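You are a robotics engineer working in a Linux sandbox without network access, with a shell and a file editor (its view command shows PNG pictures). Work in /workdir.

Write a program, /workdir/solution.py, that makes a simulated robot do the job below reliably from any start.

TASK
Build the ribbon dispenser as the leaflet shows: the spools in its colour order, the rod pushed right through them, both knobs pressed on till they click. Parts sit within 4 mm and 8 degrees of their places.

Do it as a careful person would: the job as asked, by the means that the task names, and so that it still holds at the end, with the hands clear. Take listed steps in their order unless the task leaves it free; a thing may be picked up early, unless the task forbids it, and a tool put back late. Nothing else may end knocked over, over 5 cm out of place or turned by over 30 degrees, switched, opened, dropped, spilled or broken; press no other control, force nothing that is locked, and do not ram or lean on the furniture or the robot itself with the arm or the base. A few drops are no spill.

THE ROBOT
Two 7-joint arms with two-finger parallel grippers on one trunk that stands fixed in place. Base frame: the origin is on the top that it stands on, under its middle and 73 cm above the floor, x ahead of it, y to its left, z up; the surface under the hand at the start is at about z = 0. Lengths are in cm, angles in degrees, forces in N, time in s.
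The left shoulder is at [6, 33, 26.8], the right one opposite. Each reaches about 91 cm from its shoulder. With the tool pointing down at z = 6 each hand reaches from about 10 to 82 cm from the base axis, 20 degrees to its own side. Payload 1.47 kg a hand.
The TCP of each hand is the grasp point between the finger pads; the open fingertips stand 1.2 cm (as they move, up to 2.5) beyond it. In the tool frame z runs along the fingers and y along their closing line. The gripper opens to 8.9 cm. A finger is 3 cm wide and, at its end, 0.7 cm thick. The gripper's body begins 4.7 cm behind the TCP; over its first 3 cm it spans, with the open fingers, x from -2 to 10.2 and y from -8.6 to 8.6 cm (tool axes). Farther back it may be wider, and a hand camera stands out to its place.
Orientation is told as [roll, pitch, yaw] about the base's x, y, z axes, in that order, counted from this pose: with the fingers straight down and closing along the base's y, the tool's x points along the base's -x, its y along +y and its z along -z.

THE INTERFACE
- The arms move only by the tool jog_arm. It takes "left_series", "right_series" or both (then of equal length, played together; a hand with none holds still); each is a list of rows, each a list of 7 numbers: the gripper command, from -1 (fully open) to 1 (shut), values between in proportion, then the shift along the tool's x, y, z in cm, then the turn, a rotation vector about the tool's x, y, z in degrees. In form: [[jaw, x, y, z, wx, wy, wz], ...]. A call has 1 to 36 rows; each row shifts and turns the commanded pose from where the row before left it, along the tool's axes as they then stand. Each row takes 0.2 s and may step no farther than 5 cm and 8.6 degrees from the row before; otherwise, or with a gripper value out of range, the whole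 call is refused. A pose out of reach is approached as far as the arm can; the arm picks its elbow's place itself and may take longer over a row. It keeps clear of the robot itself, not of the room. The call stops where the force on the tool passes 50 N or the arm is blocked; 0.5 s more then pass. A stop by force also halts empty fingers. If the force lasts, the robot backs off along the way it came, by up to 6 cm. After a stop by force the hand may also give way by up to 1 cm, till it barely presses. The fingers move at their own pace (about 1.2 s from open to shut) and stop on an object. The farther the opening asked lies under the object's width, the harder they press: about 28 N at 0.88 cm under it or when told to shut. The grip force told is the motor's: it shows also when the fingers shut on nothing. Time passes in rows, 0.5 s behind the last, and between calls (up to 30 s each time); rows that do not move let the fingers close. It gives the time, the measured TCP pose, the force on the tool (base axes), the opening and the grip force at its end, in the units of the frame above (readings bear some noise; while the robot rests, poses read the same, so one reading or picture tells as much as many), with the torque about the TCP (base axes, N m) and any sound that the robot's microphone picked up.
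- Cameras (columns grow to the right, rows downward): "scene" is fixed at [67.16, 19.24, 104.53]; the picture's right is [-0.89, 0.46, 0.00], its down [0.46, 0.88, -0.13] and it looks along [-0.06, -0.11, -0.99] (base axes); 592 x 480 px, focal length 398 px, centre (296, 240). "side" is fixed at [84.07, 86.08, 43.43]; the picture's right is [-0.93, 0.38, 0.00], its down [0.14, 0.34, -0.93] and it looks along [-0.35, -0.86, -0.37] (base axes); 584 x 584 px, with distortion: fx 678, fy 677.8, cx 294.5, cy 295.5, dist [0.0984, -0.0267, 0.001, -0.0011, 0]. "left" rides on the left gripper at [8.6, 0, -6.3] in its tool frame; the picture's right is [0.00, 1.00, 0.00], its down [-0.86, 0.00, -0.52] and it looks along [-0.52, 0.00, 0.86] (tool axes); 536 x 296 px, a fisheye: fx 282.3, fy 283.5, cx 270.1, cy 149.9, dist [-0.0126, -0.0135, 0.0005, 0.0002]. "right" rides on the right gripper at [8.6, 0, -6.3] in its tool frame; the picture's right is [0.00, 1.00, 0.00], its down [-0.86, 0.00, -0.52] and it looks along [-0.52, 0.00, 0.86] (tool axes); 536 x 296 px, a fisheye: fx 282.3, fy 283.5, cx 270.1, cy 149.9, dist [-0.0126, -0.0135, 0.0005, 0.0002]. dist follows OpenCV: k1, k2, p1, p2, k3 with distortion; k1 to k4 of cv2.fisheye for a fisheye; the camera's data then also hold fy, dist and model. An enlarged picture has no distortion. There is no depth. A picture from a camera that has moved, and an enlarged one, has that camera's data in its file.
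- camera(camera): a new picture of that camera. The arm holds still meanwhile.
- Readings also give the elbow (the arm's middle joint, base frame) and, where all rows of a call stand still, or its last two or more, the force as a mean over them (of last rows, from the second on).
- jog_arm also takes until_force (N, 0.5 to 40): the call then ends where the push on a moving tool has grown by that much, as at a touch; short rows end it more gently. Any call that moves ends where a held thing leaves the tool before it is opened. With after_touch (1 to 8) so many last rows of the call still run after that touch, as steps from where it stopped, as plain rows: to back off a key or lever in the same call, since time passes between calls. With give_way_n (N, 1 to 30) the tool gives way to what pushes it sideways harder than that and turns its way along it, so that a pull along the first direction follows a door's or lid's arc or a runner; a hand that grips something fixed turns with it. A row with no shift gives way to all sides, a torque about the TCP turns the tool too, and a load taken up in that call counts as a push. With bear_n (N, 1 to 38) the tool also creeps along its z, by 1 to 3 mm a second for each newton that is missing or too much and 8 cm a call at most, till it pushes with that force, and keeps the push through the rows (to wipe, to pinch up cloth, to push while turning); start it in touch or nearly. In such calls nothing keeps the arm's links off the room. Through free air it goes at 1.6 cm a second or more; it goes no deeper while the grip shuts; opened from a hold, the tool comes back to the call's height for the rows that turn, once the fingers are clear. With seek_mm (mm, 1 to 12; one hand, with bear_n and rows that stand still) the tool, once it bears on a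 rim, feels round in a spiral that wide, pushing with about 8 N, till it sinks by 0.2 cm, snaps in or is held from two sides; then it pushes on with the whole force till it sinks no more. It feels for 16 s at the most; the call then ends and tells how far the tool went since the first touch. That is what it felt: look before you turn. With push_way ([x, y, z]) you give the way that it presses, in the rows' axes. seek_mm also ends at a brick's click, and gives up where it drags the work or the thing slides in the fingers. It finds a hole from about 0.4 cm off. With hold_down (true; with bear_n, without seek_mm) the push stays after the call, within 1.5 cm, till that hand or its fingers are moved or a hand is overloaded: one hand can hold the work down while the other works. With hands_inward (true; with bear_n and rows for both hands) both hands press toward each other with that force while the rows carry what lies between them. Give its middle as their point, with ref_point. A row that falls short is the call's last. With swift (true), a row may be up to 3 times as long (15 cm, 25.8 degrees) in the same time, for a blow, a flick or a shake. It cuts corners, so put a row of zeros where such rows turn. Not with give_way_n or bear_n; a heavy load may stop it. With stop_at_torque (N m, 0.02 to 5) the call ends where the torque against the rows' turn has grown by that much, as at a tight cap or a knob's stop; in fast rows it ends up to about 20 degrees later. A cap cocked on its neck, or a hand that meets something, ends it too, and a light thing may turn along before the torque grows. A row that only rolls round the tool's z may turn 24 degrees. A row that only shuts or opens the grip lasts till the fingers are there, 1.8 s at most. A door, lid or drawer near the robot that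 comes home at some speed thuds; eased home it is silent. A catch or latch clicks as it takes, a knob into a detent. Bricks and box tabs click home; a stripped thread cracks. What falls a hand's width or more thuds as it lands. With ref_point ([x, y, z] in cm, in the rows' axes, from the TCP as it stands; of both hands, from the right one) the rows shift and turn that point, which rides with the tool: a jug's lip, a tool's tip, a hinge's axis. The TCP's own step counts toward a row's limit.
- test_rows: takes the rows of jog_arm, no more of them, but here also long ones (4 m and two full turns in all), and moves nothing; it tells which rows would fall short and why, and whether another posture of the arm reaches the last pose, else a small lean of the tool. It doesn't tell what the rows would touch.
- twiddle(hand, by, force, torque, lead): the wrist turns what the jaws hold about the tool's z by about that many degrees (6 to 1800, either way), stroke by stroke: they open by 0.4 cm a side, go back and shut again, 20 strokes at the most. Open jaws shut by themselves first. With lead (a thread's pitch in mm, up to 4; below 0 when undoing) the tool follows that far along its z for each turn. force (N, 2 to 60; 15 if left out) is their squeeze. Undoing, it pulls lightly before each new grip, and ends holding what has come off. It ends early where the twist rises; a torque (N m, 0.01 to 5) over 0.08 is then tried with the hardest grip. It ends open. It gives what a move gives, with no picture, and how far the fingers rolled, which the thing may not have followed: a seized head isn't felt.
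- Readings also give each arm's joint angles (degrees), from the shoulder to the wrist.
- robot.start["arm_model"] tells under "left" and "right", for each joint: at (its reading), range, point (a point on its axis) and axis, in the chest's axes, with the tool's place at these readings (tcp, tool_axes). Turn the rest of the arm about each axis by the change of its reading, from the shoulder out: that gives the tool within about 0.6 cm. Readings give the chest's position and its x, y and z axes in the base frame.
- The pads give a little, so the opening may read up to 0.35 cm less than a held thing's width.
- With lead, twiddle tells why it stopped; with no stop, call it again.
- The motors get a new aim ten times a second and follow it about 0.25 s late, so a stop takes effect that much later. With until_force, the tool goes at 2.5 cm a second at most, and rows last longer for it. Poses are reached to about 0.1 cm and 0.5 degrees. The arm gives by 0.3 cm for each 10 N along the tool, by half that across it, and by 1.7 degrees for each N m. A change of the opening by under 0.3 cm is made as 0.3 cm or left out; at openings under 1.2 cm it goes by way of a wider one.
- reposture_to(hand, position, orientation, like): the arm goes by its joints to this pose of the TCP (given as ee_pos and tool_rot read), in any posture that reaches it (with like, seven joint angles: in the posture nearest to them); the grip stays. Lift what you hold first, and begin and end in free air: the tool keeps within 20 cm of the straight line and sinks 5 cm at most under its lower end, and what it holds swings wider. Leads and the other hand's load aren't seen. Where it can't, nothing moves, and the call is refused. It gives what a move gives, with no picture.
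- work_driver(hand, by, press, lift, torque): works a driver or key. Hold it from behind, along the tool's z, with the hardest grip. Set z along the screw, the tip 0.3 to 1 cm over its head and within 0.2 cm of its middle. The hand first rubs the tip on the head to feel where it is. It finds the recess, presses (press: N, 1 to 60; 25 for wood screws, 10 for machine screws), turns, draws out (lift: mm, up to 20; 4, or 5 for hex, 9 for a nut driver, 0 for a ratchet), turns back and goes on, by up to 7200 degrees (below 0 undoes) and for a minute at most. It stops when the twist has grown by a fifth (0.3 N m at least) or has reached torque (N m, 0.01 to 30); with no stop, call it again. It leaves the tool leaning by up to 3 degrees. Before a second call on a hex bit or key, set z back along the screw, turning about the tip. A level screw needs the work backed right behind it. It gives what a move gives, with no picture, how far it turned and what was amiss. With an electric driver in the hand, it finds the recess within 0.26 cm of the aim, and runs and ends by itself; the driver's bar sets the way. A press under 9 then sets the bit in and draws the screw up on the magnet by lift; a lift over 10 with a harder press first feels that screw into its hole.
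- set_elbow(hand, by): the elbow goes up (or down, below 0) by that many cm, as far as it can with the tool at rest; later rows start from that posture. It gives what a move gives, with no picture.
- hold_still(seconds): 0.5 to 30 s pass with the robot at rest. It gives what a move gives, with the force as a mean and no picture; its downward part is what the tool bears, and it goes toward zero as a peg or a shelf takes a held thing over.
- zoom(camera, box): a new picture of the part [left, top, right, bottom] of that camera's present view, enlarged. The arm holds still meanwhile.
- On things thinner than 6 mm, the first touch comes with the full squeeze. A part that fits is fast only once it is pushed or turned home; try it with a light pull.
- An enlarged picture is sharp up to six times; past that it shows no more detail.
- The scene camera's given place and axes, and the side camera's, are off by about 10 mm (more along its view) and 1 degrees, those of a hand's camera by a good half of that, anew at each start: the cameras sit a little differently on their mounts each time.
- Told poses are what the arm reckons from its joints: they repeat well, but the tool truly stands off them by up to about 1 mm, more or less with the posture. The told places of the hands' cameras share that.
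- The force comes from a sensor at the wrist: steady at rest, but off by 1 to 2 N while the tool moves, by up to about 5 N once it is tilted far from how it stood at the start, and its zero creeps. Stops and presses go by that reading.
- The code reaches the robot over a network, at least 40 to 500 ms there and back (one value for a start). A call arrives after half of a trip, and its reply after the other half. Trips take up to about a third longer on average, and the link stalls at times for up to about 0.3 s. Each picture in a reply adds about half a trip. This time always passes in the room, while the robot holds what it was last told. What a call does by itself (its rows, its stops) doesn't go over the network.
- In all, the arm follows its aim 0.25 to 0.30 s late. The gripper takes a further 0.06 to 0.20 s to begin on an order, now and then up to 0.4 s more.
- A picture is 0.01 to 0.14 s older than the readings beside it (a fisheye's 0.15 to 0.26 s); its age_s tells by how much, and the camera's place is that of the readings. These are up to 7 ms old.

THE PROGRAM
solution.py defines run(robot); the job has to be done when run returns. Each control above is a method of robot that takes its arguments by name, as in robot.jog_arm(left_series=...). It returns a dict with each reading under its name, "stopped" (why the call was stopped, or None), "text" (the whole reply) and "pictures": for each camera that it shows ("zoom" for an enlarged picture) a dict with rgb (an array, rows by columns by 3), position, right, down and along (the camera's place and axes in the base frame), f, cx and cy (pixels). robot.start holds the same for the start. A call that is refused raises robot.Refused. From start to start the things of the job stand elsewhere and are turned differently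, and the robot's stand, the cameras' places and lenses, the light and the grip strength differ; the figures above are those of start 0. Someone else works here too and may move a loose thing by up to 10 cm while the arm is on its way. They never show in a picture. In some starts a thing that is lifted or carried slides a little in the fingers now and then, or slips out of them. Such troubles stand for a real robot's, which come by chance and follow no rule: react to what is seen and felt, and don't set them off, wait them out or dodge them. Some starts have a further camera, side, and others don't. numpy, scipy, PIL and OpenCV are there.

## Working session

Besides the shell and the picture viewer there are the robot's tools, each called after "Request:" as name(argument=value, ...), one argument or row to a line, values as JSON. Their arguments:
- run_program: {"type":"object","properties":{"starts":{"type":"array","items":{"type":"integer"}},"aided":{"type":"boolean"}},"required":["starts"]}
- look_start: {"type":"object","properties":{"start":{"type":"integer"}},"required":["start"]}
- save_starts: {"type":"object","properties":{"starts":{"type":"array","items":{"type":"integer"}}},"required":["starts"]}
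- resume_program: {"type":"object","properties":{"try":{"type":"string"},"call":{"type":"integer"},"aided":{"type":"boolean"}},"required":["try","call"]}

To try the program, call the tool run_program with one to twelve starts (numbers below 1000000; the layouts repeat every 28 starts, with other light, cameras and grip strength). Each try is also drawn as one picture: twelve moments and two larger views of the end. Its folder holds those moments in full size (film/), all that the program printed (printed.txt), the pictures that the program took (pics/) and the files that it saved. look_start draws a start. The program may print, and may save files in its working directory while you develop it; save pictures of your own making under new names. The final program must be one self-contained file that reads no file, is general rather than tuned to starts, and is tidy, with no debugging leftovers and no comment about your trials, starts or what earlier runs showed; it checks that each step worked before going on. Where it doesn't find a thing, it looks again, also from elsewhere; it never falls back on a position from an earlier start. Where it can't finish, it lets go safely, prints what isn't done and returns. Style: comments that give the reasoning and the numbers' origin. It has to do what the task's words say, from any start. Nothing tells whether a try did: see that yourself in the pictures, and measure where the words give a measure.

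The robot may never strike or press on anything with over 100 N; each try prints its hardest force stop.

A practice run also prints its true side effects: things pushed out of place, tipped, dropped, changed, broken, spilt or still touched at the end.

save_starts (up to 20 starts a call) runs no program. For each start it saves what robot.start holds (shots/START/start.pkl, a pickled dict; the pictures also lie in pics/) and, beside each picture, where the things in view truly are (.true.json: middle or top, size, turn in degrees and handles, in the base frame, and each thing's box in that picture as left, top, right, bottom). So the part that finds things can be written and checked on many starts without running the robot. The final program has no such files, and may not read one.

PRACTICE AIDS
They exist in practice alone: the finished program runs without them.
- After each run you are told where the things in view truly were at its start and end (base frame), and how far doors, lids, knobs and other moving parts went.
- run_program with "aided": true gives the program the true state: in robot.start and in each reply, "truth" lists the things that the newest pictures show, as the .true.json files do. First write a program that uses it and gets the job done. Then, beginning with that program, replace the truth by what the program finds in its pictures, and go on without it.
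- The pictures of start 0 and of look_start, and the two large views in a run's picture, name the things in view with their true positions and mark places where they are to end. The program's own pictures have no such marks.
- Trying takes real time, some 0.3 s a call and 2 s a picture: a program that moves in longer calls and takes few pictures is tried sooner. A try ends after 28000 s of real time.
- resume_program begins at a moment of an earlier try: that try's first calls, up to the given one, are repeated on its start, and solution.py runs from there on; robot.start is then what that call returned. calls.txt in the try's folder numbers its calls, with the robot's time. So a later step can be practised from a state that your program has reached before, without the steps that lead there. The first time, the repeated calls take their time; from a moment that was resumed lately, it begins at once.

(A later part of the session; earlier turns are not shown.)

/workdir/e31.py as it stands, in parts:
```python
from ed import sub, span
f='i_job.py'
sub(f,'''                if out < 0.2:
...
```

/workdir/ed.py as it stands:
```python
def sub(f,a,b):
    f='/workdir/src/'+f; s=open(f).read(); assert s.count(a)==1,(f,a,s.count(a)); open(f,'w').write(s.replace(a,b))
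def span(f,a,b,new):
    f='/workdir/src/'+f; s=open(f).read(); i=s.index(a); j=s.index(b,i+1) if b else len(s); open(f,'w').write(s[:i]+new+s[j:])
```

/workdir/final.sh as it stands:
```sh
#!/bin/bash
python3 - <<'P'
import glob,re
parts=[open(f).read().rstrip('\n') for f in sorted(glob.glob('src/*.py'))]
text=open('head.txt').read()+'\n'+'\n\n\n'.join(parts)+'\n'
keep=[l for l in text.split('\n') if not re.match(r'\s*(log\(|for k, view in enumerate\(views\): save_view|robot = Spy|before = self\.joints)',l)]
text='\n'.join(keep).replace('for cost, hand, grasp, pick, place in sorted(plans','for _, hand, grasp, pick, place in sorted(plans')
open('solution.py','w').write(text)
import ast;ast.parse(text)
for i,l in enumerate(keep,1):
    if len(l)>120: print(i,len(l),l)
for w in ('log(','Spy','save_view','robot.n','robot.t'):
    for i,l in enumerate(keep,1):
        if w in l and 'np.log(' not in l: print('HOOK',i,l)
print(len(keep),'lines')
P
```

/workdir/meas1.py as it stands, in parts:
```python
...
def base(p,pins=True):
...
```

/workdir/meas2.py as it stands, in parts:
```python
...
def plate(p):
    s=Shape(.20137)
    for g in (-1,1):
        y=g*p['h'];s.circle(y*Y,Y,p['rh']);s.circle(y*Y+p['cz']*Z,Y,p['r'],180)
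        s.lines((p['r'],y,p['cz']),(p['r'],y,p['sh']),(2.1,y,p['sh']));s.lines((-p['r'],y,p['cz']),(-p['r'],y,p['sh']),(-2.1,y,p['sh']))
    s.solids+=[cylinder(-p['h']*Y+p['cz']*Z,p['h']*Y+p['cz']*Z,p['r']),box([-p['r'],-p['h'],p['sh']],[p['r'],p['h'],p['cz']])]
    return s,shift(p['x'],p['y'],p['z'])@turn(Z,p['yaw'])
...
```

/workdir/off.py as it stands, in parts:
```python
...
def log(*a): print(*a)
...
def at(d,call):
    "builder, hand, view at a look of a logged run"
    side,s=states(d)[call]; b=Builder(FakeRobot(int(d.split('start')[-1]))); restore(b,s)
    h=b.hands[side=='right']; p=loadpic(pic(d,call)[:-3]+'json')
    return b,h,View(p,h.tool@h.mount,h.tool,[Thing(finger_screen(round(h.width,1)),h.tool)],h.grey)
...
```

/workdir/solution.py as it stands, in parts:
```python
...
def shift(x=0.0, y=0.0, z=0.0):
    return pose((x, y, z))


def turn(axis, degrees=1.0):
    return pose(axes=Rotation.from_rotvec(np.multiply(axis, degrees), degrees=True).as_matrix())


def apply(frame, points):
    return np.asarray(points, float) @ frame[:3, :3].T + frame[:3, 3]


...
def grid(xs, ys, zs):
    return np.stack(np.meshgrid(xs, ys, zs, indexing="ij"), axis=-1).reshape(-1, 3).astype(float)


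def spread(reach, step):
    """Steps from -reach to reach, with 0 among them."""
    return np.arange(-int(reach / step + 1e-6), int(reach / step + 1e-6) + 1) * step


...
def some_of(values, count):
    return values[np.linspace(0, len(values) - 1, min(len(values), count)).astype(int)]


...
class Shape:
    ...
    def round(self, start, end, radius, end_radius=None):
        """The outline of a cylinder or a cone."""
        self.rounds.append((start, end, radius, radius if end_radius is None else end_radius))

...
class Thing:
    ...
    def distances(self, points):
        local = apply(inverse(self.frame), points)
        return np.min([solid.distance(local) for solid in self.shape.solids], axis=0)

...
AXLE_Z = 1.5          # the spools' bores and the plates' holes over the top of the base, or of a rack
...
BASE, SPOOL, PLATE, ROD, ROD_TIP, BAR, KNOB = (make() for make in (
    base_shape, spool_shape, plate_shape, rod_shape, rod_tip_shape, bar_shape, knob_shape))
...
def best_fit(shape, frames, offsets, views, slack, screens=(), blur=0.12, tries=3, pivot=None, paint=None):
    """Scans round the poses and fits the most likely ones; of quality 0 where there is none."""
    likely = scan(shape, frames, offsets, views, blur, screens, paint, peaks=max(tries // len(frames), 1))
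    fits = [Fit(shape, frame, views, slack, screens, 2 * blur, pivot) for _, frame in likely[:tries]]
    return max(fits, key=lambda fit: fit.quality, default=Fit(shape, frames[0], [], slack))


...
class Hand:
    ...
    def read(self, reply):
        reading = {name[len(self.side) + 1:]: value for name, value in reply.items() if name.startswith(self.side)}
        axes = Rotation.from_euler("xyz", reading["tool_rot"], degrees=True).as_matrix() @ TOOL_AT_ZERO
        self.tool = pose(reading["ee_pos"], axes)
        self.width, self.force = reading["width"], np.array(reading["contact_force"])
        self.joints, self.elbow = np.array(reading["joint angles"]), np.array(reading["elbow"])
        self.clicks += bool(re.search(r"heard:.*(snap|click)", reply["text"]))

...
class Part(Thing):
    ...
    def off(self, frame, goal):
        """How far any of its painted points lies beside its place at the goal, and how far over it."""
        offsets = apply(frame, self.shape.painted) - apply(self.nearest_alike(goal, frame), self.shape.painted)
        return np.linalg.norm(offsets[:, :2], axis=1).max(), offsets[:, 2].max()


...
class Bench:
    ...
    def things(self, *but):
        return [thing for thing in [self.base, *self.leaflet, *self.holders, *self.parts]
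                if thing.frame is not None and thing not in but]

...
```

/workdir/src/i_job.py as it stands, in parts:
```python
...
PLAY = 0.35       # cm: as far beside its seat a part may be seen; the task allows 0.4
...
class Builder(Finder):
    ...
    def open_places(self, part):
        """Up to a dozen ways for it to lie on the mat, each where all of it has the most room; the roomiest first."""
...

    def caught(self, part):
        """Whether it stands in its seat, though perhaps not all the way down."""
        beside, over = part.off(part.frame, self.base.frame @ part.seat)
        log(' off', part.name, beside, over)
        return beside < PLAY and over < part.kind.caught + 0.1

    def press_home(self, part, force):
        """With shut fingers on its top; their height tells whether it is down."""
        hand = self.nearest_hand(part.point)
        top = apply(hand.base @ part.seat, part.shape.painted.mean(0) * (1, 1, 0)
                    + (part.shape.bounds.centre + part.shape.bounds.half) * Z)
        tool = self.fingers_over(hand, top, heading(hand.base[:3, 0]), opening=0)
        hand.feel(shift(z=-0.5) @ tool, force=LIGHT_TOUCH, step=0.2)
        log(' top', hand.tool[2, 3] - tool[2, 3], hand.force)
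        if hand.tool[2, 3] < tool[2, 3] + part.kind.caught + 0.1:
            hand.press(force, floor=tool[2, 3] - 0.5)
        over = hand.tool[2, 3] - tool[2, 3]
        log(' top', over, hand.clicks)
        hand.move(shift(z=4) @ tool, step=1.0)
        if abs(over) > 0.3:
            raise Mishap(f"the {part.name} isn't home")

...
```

```bash
cd /workdir && d=runs/057_start8427; grep -E "push|holds|off rod|let go|inspect (second end|rod|first end)|MISHAP|END|heard" $d/log.txt | cut -c1-160; ./final.sh && python3 chk.py; wc -l solution.py; diff final_v2.py solution.py; awk 'length>120' solution.py | head
```

```text
 push True [[-0.08, 26.83, -0.01], [-0.05, -1.07, -0.01]] [ 1.4 -0.3 -0.4]
 holds [ 0.03 -0.01 -0.05] [-7.4 -1.1 14.6]
 push False [[0.02, 19.24, 0.11], [0.05, -8.66, -0.04]] [0.3 5.6 0. ]
 push False [[-0.06, 11.26, 0.12], [0.11, -16.64, -0.07]] [ 0.7  5.6 -0.2]
 push False [[-0.1, 3.43, 0.14], [-0.05, -24.47, -0.1]] [ 0.9  5.6 -0.9]
 push False [[0.02, 0.93, 0.16], [0.07, -26.97, -0.08]] [ 1.2  5.6 -0.9]
 push False [[-0.04, -0.17, 0.09], [-0.09, -28.07, 0.09]] [ 0.6  7.2 -0.3]
 off rod 0.41 -0.01
let go False
 inspect first end plate 0.75 138 ((0.008817961564716224), (0.03466361356981462))
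 inspect second end plate 0.77 135 ((0.15759452319662867), (0.05239279500912275))
 inspect rod 0.68 84 ((0.1374547611612566), (-0.04650181519783825))
   #150 jog_arm heard: snap
   #200 jog_arm heard: snap
 inspect first end plate 0.78 125 ((0.06497562869152639), (-0.045606255844303334))
 inspect second end plate 0.72 135 ((0.1505678312825587), (0.0447584079161194))
 inspect rod 0.68 84 ((0.14761663427331412), (-0.04122210218921207))
END 219 1433.6 [0, 2]
1907 123         leanings = [helper.base @ plate.seat @ shift(z=-AXLE_Z) @ turn(X, tilt) @ shift(z=AXLE_Z) for tilt in spread(9, 3)]
2132 122             room = np.min([thing.distances(points) for thing in self.things(part)], axis=0).reshape(len(spots), -1).min(1)
2277 lines
undefined set()
2276 solution.py
1702a1703
> TIGHT_PUSH = 16   # N: a rod that binds in a hole drags with 5 to 9 N
1866c1867
<     def fingers_over(self, hand, point, yaw, opening):
---
>     def fingers_over(self, hand, point, yaw, opening, alone=True):
1871c1872
<         self.travel(hand, shift(z=2.5) @ tool)
---
>         self.travel(hand, shift(z=2.5) @ tool, alone=alone)
1892c1893
<     def sight_tip(self, hand, rod):
---
>     def sight_tip(self, hand, helper, rod):
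1897c1898
<         helper, plate = next(other for other in self.hands if other is not hand), self.parts[self.parts.index(rod) - 1]
---
>         plate = self.parts[self.parts.index(rod) - 1]
1906,1907c1907,1909
<         hole = best_fit(PLATE, [helper.base @ plate.seat], grid(*[spread(0.3, 0.06)] * 3), views,
<                         (0.1, 0.1, 0.1, 0.3, 0.3, 0.3), self.things(plate), blur=0.05)
---
>         leanings = [helper.base @ plate.seat @ shift(z=-AXLE_Z) @ turn(X, tilt) @ shift(z=AXLE_Z) for tilt in spread(9, 3)]
>         hole = best_fit(PLATE, leanings, grid(*[spread(0.3, 0.06)] * 3), views, (0.1, 0.1, 0.1, 1, 0.3, 0.3),
>                         self.things(plate), blur=0.05)  # a plate has play in its slot
1915a1918,1924
>     def hold_base(self, hand):
>         """Bears on the base's far corner, so that the loose mat stays put under a firm push, till it moves again."""
>         tool = self.fingers_over(hand, apply(hand.base, (PIN_X, -SLOT_Y, 0)), *self.yaws(0), opening=0, alone=False)
>         if not hand.feel(shift(z=-0.7) @ tool, force=LIGHT_TOUCH, step=0.2):
>             raise Mishap(f"the {hand.side} hand doesn't feel the base")
>         hand.jog(np.zeros((12, 6)), bear_n=TIGHT_PUSH, hold_down=True)
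> 
1919c1928,1929
<         It goes in without force. Where it doesn't, it is drawn right out and aimed anew.
---
>         Mostly it goes in without force. If it resists both ways, it binds in a hole and takes a firm push, with the
>         base held. If it resists only one way, its tip has met something: then it is drawn right out and aimed anew.
1929a1940
>         helper = next(other for other in self.hands if other is not hand)
1935,1936c1946,1947
<             blocked = False
<             while not blocked and ends()[0][1] > 1.2:
---
>             binds = False
>             while True:
1943c1954
<                         if self.sight_tip(hand, rod) < 0.8:
---
>                         if self.sight_tip(hand, helper, rod) < 0.8:
1948,1954c1959,1973
<                 blocked = hand.feel(tool(out, *aim), tool(max(out - 8, 0.8), *aim),
<                                     force=LIGHT_TOUCH + misses / 2, step=0.2)
<             if ends()[0][1] <= 1.2:  # the tip is out of the far plate
<                 hand.feel(tool(-0.25, *aim), force=LIGHT_TOUCH, step=0.06)
<             if ends()[0][1] < 0.2:
<                 return
<             self.unthread(hand)
---
>                 last = out < 1.2  # the tip is out of the far plate
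>                 force = max(LIGHT_TOUCH + misses / 2, binds * TIGHT_PUSH - np.linalg.norm(hand.force))
>                 blocked = hand.feel(tool(out, *aim), tool(-0.25 if last else max(out - 8, 0.8), *aim),
>                                     force=force, step=0.06 if last else 0.2)
>                 out = ends()[0][1]
>                 if out < 0.2:
>                     if binds:  # it has tilted the plate inward, and takes it back as well
>                         hand.move(tool(-0.05, *aim), step=0.1)
>                     return
>                 if blocked or last:
>                     if binds or not hand.feel(tool(out + 1, *aim), force=LIGHT_TOUCH - 1, step=0.2):
>                         break
>                     binds = True
>                     self.hold_base(helper)
>             self.unthread(hand, TIGHT_PUSH if binds else LIGHT_TOUCH + 2)
1957c1976
<     def unthread(self, hand):
---
>     def unthread(self, hand, force=LIGHT_TOUCH + 2):
1963,1964c1982,1983
<             # Where it binds in a hole, a steady pull would drag the mat along; short tugs gain a mm or two each.
<             while all(hand.feel(end, force=LIGHT_TOUCH + 2, step=0.5) for _ in range(10)):
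---
>             # Where it binds in a hole, a steady pull would drag a loose mat along; short tugs gain a mm or two each.
>             while all(hand.feel(end, force=force, step=0.5) for _ in range(10)):
2001a2021
>             way += unit(way)  # the fingers take up about that much before it follows
2013,2015d2032
<         lock = {SPOOLS: RODS, PLATES: RODS, BARS: KNOBS}.get(part.kind)
<         if any(other.done and other.kind is lock for other in self.parts):
<             raise Lost(f"the {part.name} sits askew and is locked in")
2111,2114c2128,2135
<         """A dozen ways for it to lie on the most open spot of the mat."""
<         spots = grid(range(0, 18, 2), range(-30, 31, 2), [-BASE_HEIGHT])
<         room = np.min([thing.distances(apply(self.base.frame, spots)) for thing in self.things(part)], axis=0)
<         return [pose(spots[room.argmax()]) @ rest for rest in part.kind.rests[::len(part.kind.rests) // 13 + 1]]
---
>         """Up to a dozen ways for it to lie on the mat, each where all of it has the most room; the roomiest first."""
>         spots, places = grid(range(0, 18, 2), range(-30, 31, 2), [-BASE_HEIGHT]), []
>         for rest in part.kind.rests[::len(part.kind.rests) // 13 + 1]:
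>             points = apply(self.base.frame, np.vstack(spots[:, None] + apply(rest, some_of(part.shape.skin, 40))))
>             room = np.min([thing.distances(points) for thing in self.things(part)], axis=0).reshape(len(spots), -1).min(1)
>             if room.max() > 1:
>                 places.append((room.max(), pose(spots[room.argmax()]) @ rest))
>         return [place for _, place in sorted(places, key=lambda entry: -entry[0])]
2136a2158
>         lock = {SPOOLS: RODS, PLATES: RODS, BARS: KNOBS}.get(part.kind)
2143a2166,2168
>                     if any(other.done and other.kind is lock for other in self.parts):
>                         print(f"The {part.name} looks askew, but is locked in.")
>                         return
        leanings = [helper.base @ plate.seat @ shift(z=-AXLE_Z) @ turn(X, tilt) @ shift(z=AXLE_Z) for tilt in spread(9, 3)]
            room = np.min([thing.distances(points) for thing in self.things(part)], axis=0).reshape(len(spots), -1).min(1)
```

```bash
cd /workdir && sed -n '/def examine/,/def sightings/p' src/h_find.py; grep -n "examine(" src/*.py
```

```text
    def examine(self, part, guess, ray=None):
        """Looks from three sides whether the part is about there, or some way along the ray; its fit, or None."""
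        bounds, skin = part.shape.bounds, some_of(part.shape.skin, 60)
        centre, views = apply(guess, bounds.centre), []
        hand = self.nearest_hand(centre)
        for roll in (-80, 0, 80):
            yaws = [heading(centre - hand.shoulder) + share * roll for share in (1, 0.5, 1.5)]
            if self.go_and_see(hand, centre, yaws, (0, -20, -40), 19 + 1.2 * bounds.half.max()):
                views.append(hand.look(surroundings(apply(guess, skin), 2)))
        if len(views) < 2:
            return None
        frames = [pose(centre, (self.base.frame @ lie)[:3, :3]) @ pose(-bounds.centre)
                  for lie in part.kind.rests + part.kind.leanings]
        frames = [frame for frame in frames if Thing(part.shape, guess).distances(apply(frame, skin)).max() < 2.2]
        depths = spread(0.9, 0.3)[:, None] * Z if ray is None else spread(2.7, 0.3)[:, None] * unit(ray)
        offsets = (grid(spread(0.6, 0.2), spread(0.6, 0.2), [0]) + depths[:, None]).reshape(-1, 3)
        slack = (0.5, 0.5, 0.5, 10, 10, 10)
        fit = best_fit(part.shape, [guess, *frames], offsets, views, slack, self.things(), tries=8)
        if part.kind in (RODS, BARS) and not (fit := self.match_ends(fit, views, slack)):
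            return None
        log('examine', part.name, fit.quality, difference(self.base.frame, fit.frame))
        colours = [view.colour(apply(fit.frame, part.shape.painted), [fit, *self.things()]) for view in views]
        hue, slack = PAINTS[part.paint]
        log('   colours', colours)
        if (fit.quality < SEEN or not self.vacant(part.shape, fit.frame)
                or all(colour is None or np.linalg.norm(colour[1:] - hue) > slack + 0.12 for colour in colours)):
            return None
        return fit

    def match_ends(self, fit, views, slack):
        """A long part fits any long edge. Gives a fit near by that its ends bear out as well, or None."""
        for _ in range(2):
            frames = [fit.frame @ turn(Y, spin) for spin in spread(90 * (fit.shape is BAR), 7.5)]
            offsets = grid(spread(0.45, 0.15), spread(2, 0.15), spread(0.45, 0.15)) @ fit.frame[:3, :3].T
            fit = max(fit, best_fit(fit.shape, frames, offsets, views, slack, self.things(), tries=5),
                      key=lambda fit: fit.quality)
        moved = [Fit(fit.shape, fit.frame @ shift(y=along), views, [1e-4] * 6, self.things()) for along in (-1.5, 1.5)]
        log('  ends', fit.quality, [round(float(f.quality), 2) for f in moved])
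        return fit if all(fit.quality > other.quality + 0.12 for other in moved) else None

    def sightings(self, part, last):
src/h_find.py:253:    def examine(self, part, guess, ray=None):
src/h_find.py:298:                yield self.examine(part, last)
src/h_find.py:303:                        yield self.examine(part, fit.frame, fit.point - view.eye)
src/h_find.py:306:                    yield self.examine(part, self.base.frame @ place)
```

```bash
cd /workdir && cat > e32.py <<'E'
from ed import sub, span
f='i_job.py'
span(f,'''    def caught(self, part):''','''    def press_home(''','''    def caught(self, part):
        """Whether it stands in its seat, though perhaps not all the way down. Either hand may have measured it."""
        offsets = [part.off(part.frame, hand.base @ part.seat) for hand in self.hands]
        log(' off', part.name, np.round(offsets, 2).tolist())
        return any(beside < PLAY and over < part.kind.caught + 0.1 for beside, over in offsets)

''')
sub(f,'''        leanings = [helper.base @ plate.seat @ shift(z=-AXLE_Z) @ turn(X, tilt) @ shift(z=AXLE_Z) for tilt in spread(9, 3)]
        hole = best_fit(PLATE, leanings, grid(*[spread(0.3, 0.06)] * 3), views, (0.1, 0.1, 0.1, 1, 0.3, 0.3),
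                        self.things(plate), blur=0.05)  # a plate has play in its slot
''','''        slot = helper.base @ plate.seat @ shift(z=-AXLE_Z)  # the plate may lean in it
        hole = best_fit(PLATE, [slot @ turn(X, tilt) @ shift(z=AXLE_Z) for tilt in spread(9, 3)],
                        grid(*[spread(0.3, 0.06)] * 3), views,
                        (0.1, 0.1, 0.1, 1, 0.3, 0.3), self.things(plate), blur=0.05)
''')
sub(f,'''            points = apply(self.base.frame, np.vstack(spots[:, None] + apply(rest, some_of(part.shape.skin, 40))))
            room = np.min([thing.distances(points) for thing in self.things(part)], axis=0).reshape(len(spots), -1).min(1)
''','''            skins = apply(self.base.frame, np.vstack(spots[:, None] + apply(rest, some_of(part.shape.skin, 40))))
            room = np.min([thing.distances(skins).reshape(len(spots), -1) for thing in self.things(part)], axis=(0, 2))
''')
E
python3 e32.py && grep -n "hand.base\b.*=\|\.base = " src/*.py | head -20; ./final.sh && python3 chk.py; python3 - <<'E'
exec(open('/workdir/off.py').read())
b,h,_=at('/workdir/runs/053_start8427',503)
for part in (b.parts[0],b.parts[12],b.parts[14]):
    print(part.name,[p[:2,3].tolist() for p in b.open_places(part)], part.frame is not None and b.caught(part))
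E
cp solution.py final_v3.py; sed -n '/def take_stock/,/def examine/p' src/h_find.py | head -80
```

```text
src/e_hand.py:53:        self.base = None  # the base's pose as this arm reckons it: the two differ by a mm or so
src/g_bench.py:30:            hand.base = change @ hand.base
src/g_bench.py:156:        fits, hand.base, hand.mount = [], self.base.frame, hand.told_mount
src/g_bench.py:169:                hand.base = pose(fit.point) @ turn(Z, heading(fit.frame[:3, 0]))
src/g_bench.py:197:            hand.base = shift(*values[6:8], values[8] if height is None else height) @ turn(Z, values[9])
src/g_bench.py:209:            fits = [Fit(BASE, hand.base, [view], (0.003, 0.003, 0.003, 0.01, 0.01, 0.01), self.leaflet, reach=0.06)
src/i_job.py:239:        tool = self.fingers_over(hand, apply(hand.base, (PIN_X, -SLOT_Y, 0)), *self.yaws(0), opening=0, alone=False)
src/i_job.py:257:            goal = hand.base @ rod.seat @ shift(y=out) @ swing(-Y, np.array([x, -ROD_LENGTH, z]))
src/i_job.py:474:        tool = self.fingers_over(hand, top, heading(hand.base[:3, 0]), opening=0)
2278 lines
undefined set()
 off red spool [[0.24, 0.1], [0.0, 0.0]]
red spool [[0.0, 24.0], [0.0, 26.0], [0.0, 24.0], [0.0, 28.0], [0.0, 26.0], [0.0, 26.0], [0.0, 24.0], [0.0, 26.0], [0.0, 24.0], [0.0, 26.0]] True
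rod [[0.0, 30.0], [0.0, 28.0], [0.0, 30.0], [0.0, 28.0], [10.0, -30.0], [0.0, -18.0], [14.0, -14.0], [10.0, -30.0], [14.0, 12.0], [0.0, -18.0], [0.0, -18.0]] False
 off first knob [[32.52, -3.4], [32.38, -3.5]]
first knob [[0.0, 24.0], [0.0, 24.0], [0.0, 24.0], [0.0, 22.0], [0.0, 24.0], [0.0, 24.0], [0.0, 24.0], [0.0, 22.0], [0.0, 24.0]] False
    def take_stock(self):
        view, self.holders, self.parts = self.overview(), [], []
        self.base.frame, board = (self.roughly(find, view) for find in (find_base, find_leaflet))
        self.ground = [Thing(shape, self.base.frame) for shape in (MAT, TABLE)]
        self.set_leaflet(board, doubt=2.5)  # as far as the scene camera's told pose may lead astray
        self.calibrate(self.hands[0])

        seen, views = self.see_base(view), []
        log('align', seen.quality, difference(self.base.frame, seen.frame))
        if seen.quality > SEEN:
            correction = self.base.frame @ inverse(seen.frame)
            view.camera, board = correction @ view.camera, correction @ board
            self.first_view, views = view, [view]
        self.parts = parts_in_order(self.colour_order(views, board))
        self.calibrate(self.hands[1])

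        wanted = [RACK, RACK, PLATE_STAND, ROD_RESTS]
        for view in itertools.chain(views, self.sweep()):
            wanted = [holder for holder in wanted if not self.find_holder(view, holder)]
            self.find_loose_parts(view)
            if not wanted:
                break

    def roughly(self, find, view):
        for fit in filter(None, map(find, itertools.chain([view], self.high_views()))):
            return fit.frame
        raise Mishap("the base or the leaflet is nowhere to be seen")

    def find_holder(self, view, holder):
        """Notes the holder, and the parts that its slots are seen to hold; False if it isn't in view."""
        def contents(block):
            slots = [Thing(holder.part, block.frame @ pose(slot)) for slot in holder.slots]
            return [Fit(slot.shape, slot.frame, [view], (0.1, 0.1, 0.02, 0.3, 0.3, 1),
                        [*self.things(), block, *[other for other in slots if other is not slot]]) for slot in slots]

        fits = self.search(view, holder.filled, all_round(0, [0], 2.5, holder.sweep), OVER_THE_MAT, "beech")
        log('holder', [(round(float(f.quality), 2), f.point) for f in fits[:2]])
        if not fits:
            return False
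        # A rack fits as well one slot farther on, but then an end slot is empty: so the full slots count first.
        pitch = np.ptp(holder.slots[:2, 1])
        blocks = [Thing(holder.shape, fit.frame @ shift(y=aside)) for fit in fits for aside in {-pitch, 0, pitch}]
        self.holders.append(max(blocks, key=lambda block: sum((fit.quality > SEEN) + fit.quality
                                                              for fit in contents(block))))
        fits = [fit for fit in contents(self.holders[-1]) if fit.quality > SEEN]
        log('  slots', [round(float(f.quality), 2) for f in fits])
        parts = [part for part in self.parts if part.shape is holder.part and part.frame is None]
        pairs = zip(parts, fits)
        if holder is RACK:
            paints = {part.paint: part for part in parts}
            mat = view.colour(apply(self.holders[-1].frame, grid((-4.5, 4.5), spread(9, 1), [0])))[0]
            colours = [view.colour(apply(fit.frame, RIBBON_BAND), fits + self.holders) - (mat, 0, 0) for fit in fits]
            pairs = [(paints[name], fits[index]) for index, name in name_ribbons(colours, list(paints)).items()]
        for part, fit in pairs:
            part.frame, part.home = fit.frame, inverse(self.base.frame) @ fit.frame
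        return True

    def find_loose_parts(self, view):
        for part in self.parts:
            if part.kind in (BARS, KNOBS) and part.frame is None:
                upright = [rest for rest in part.kind.rests if rest[2, 2] > 0.99]
                for fit in self.search(view, part.shape, upright, OVER_THE_MAT, part.paint)[:1]:
                    part.frame, part.home = fit.frame, inverse(self.base.frame) @ fit.frame
                    log('loose', part.name, fit.quality, fit.point)

    # ---- Searching

    def search(self, view, shape, lies, cells, paint, rise=0):
        """Where the shape is seen to lie in one of these ways, apart from all that is known; the surest first.

        It may lie on other things, up to rise cm nearer to the camera.
        """
        view.discount(self.things())
        offsets = grid(spread(CELL / 2 + 0.1, 0.3), spread(CELL / 2 + 0.1, 0.3), [0]) @ self.base.frame[:3, :3].T
        likely, tried, fits = [], [], []
        for cell in cells:
            cell = self.base.frame @ pose(cell)
            if sample(view.heeded, view.project(cell[:3, 3] + offsets)[None]).any():
                likely += scan(shape, [cell @ lie for lie in lies], offsets, [view], 0.18, paint=paint, peaks=2)[:20]
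        for _, frame in sorted(likely, key=lambda entry: -entry[0]):
```

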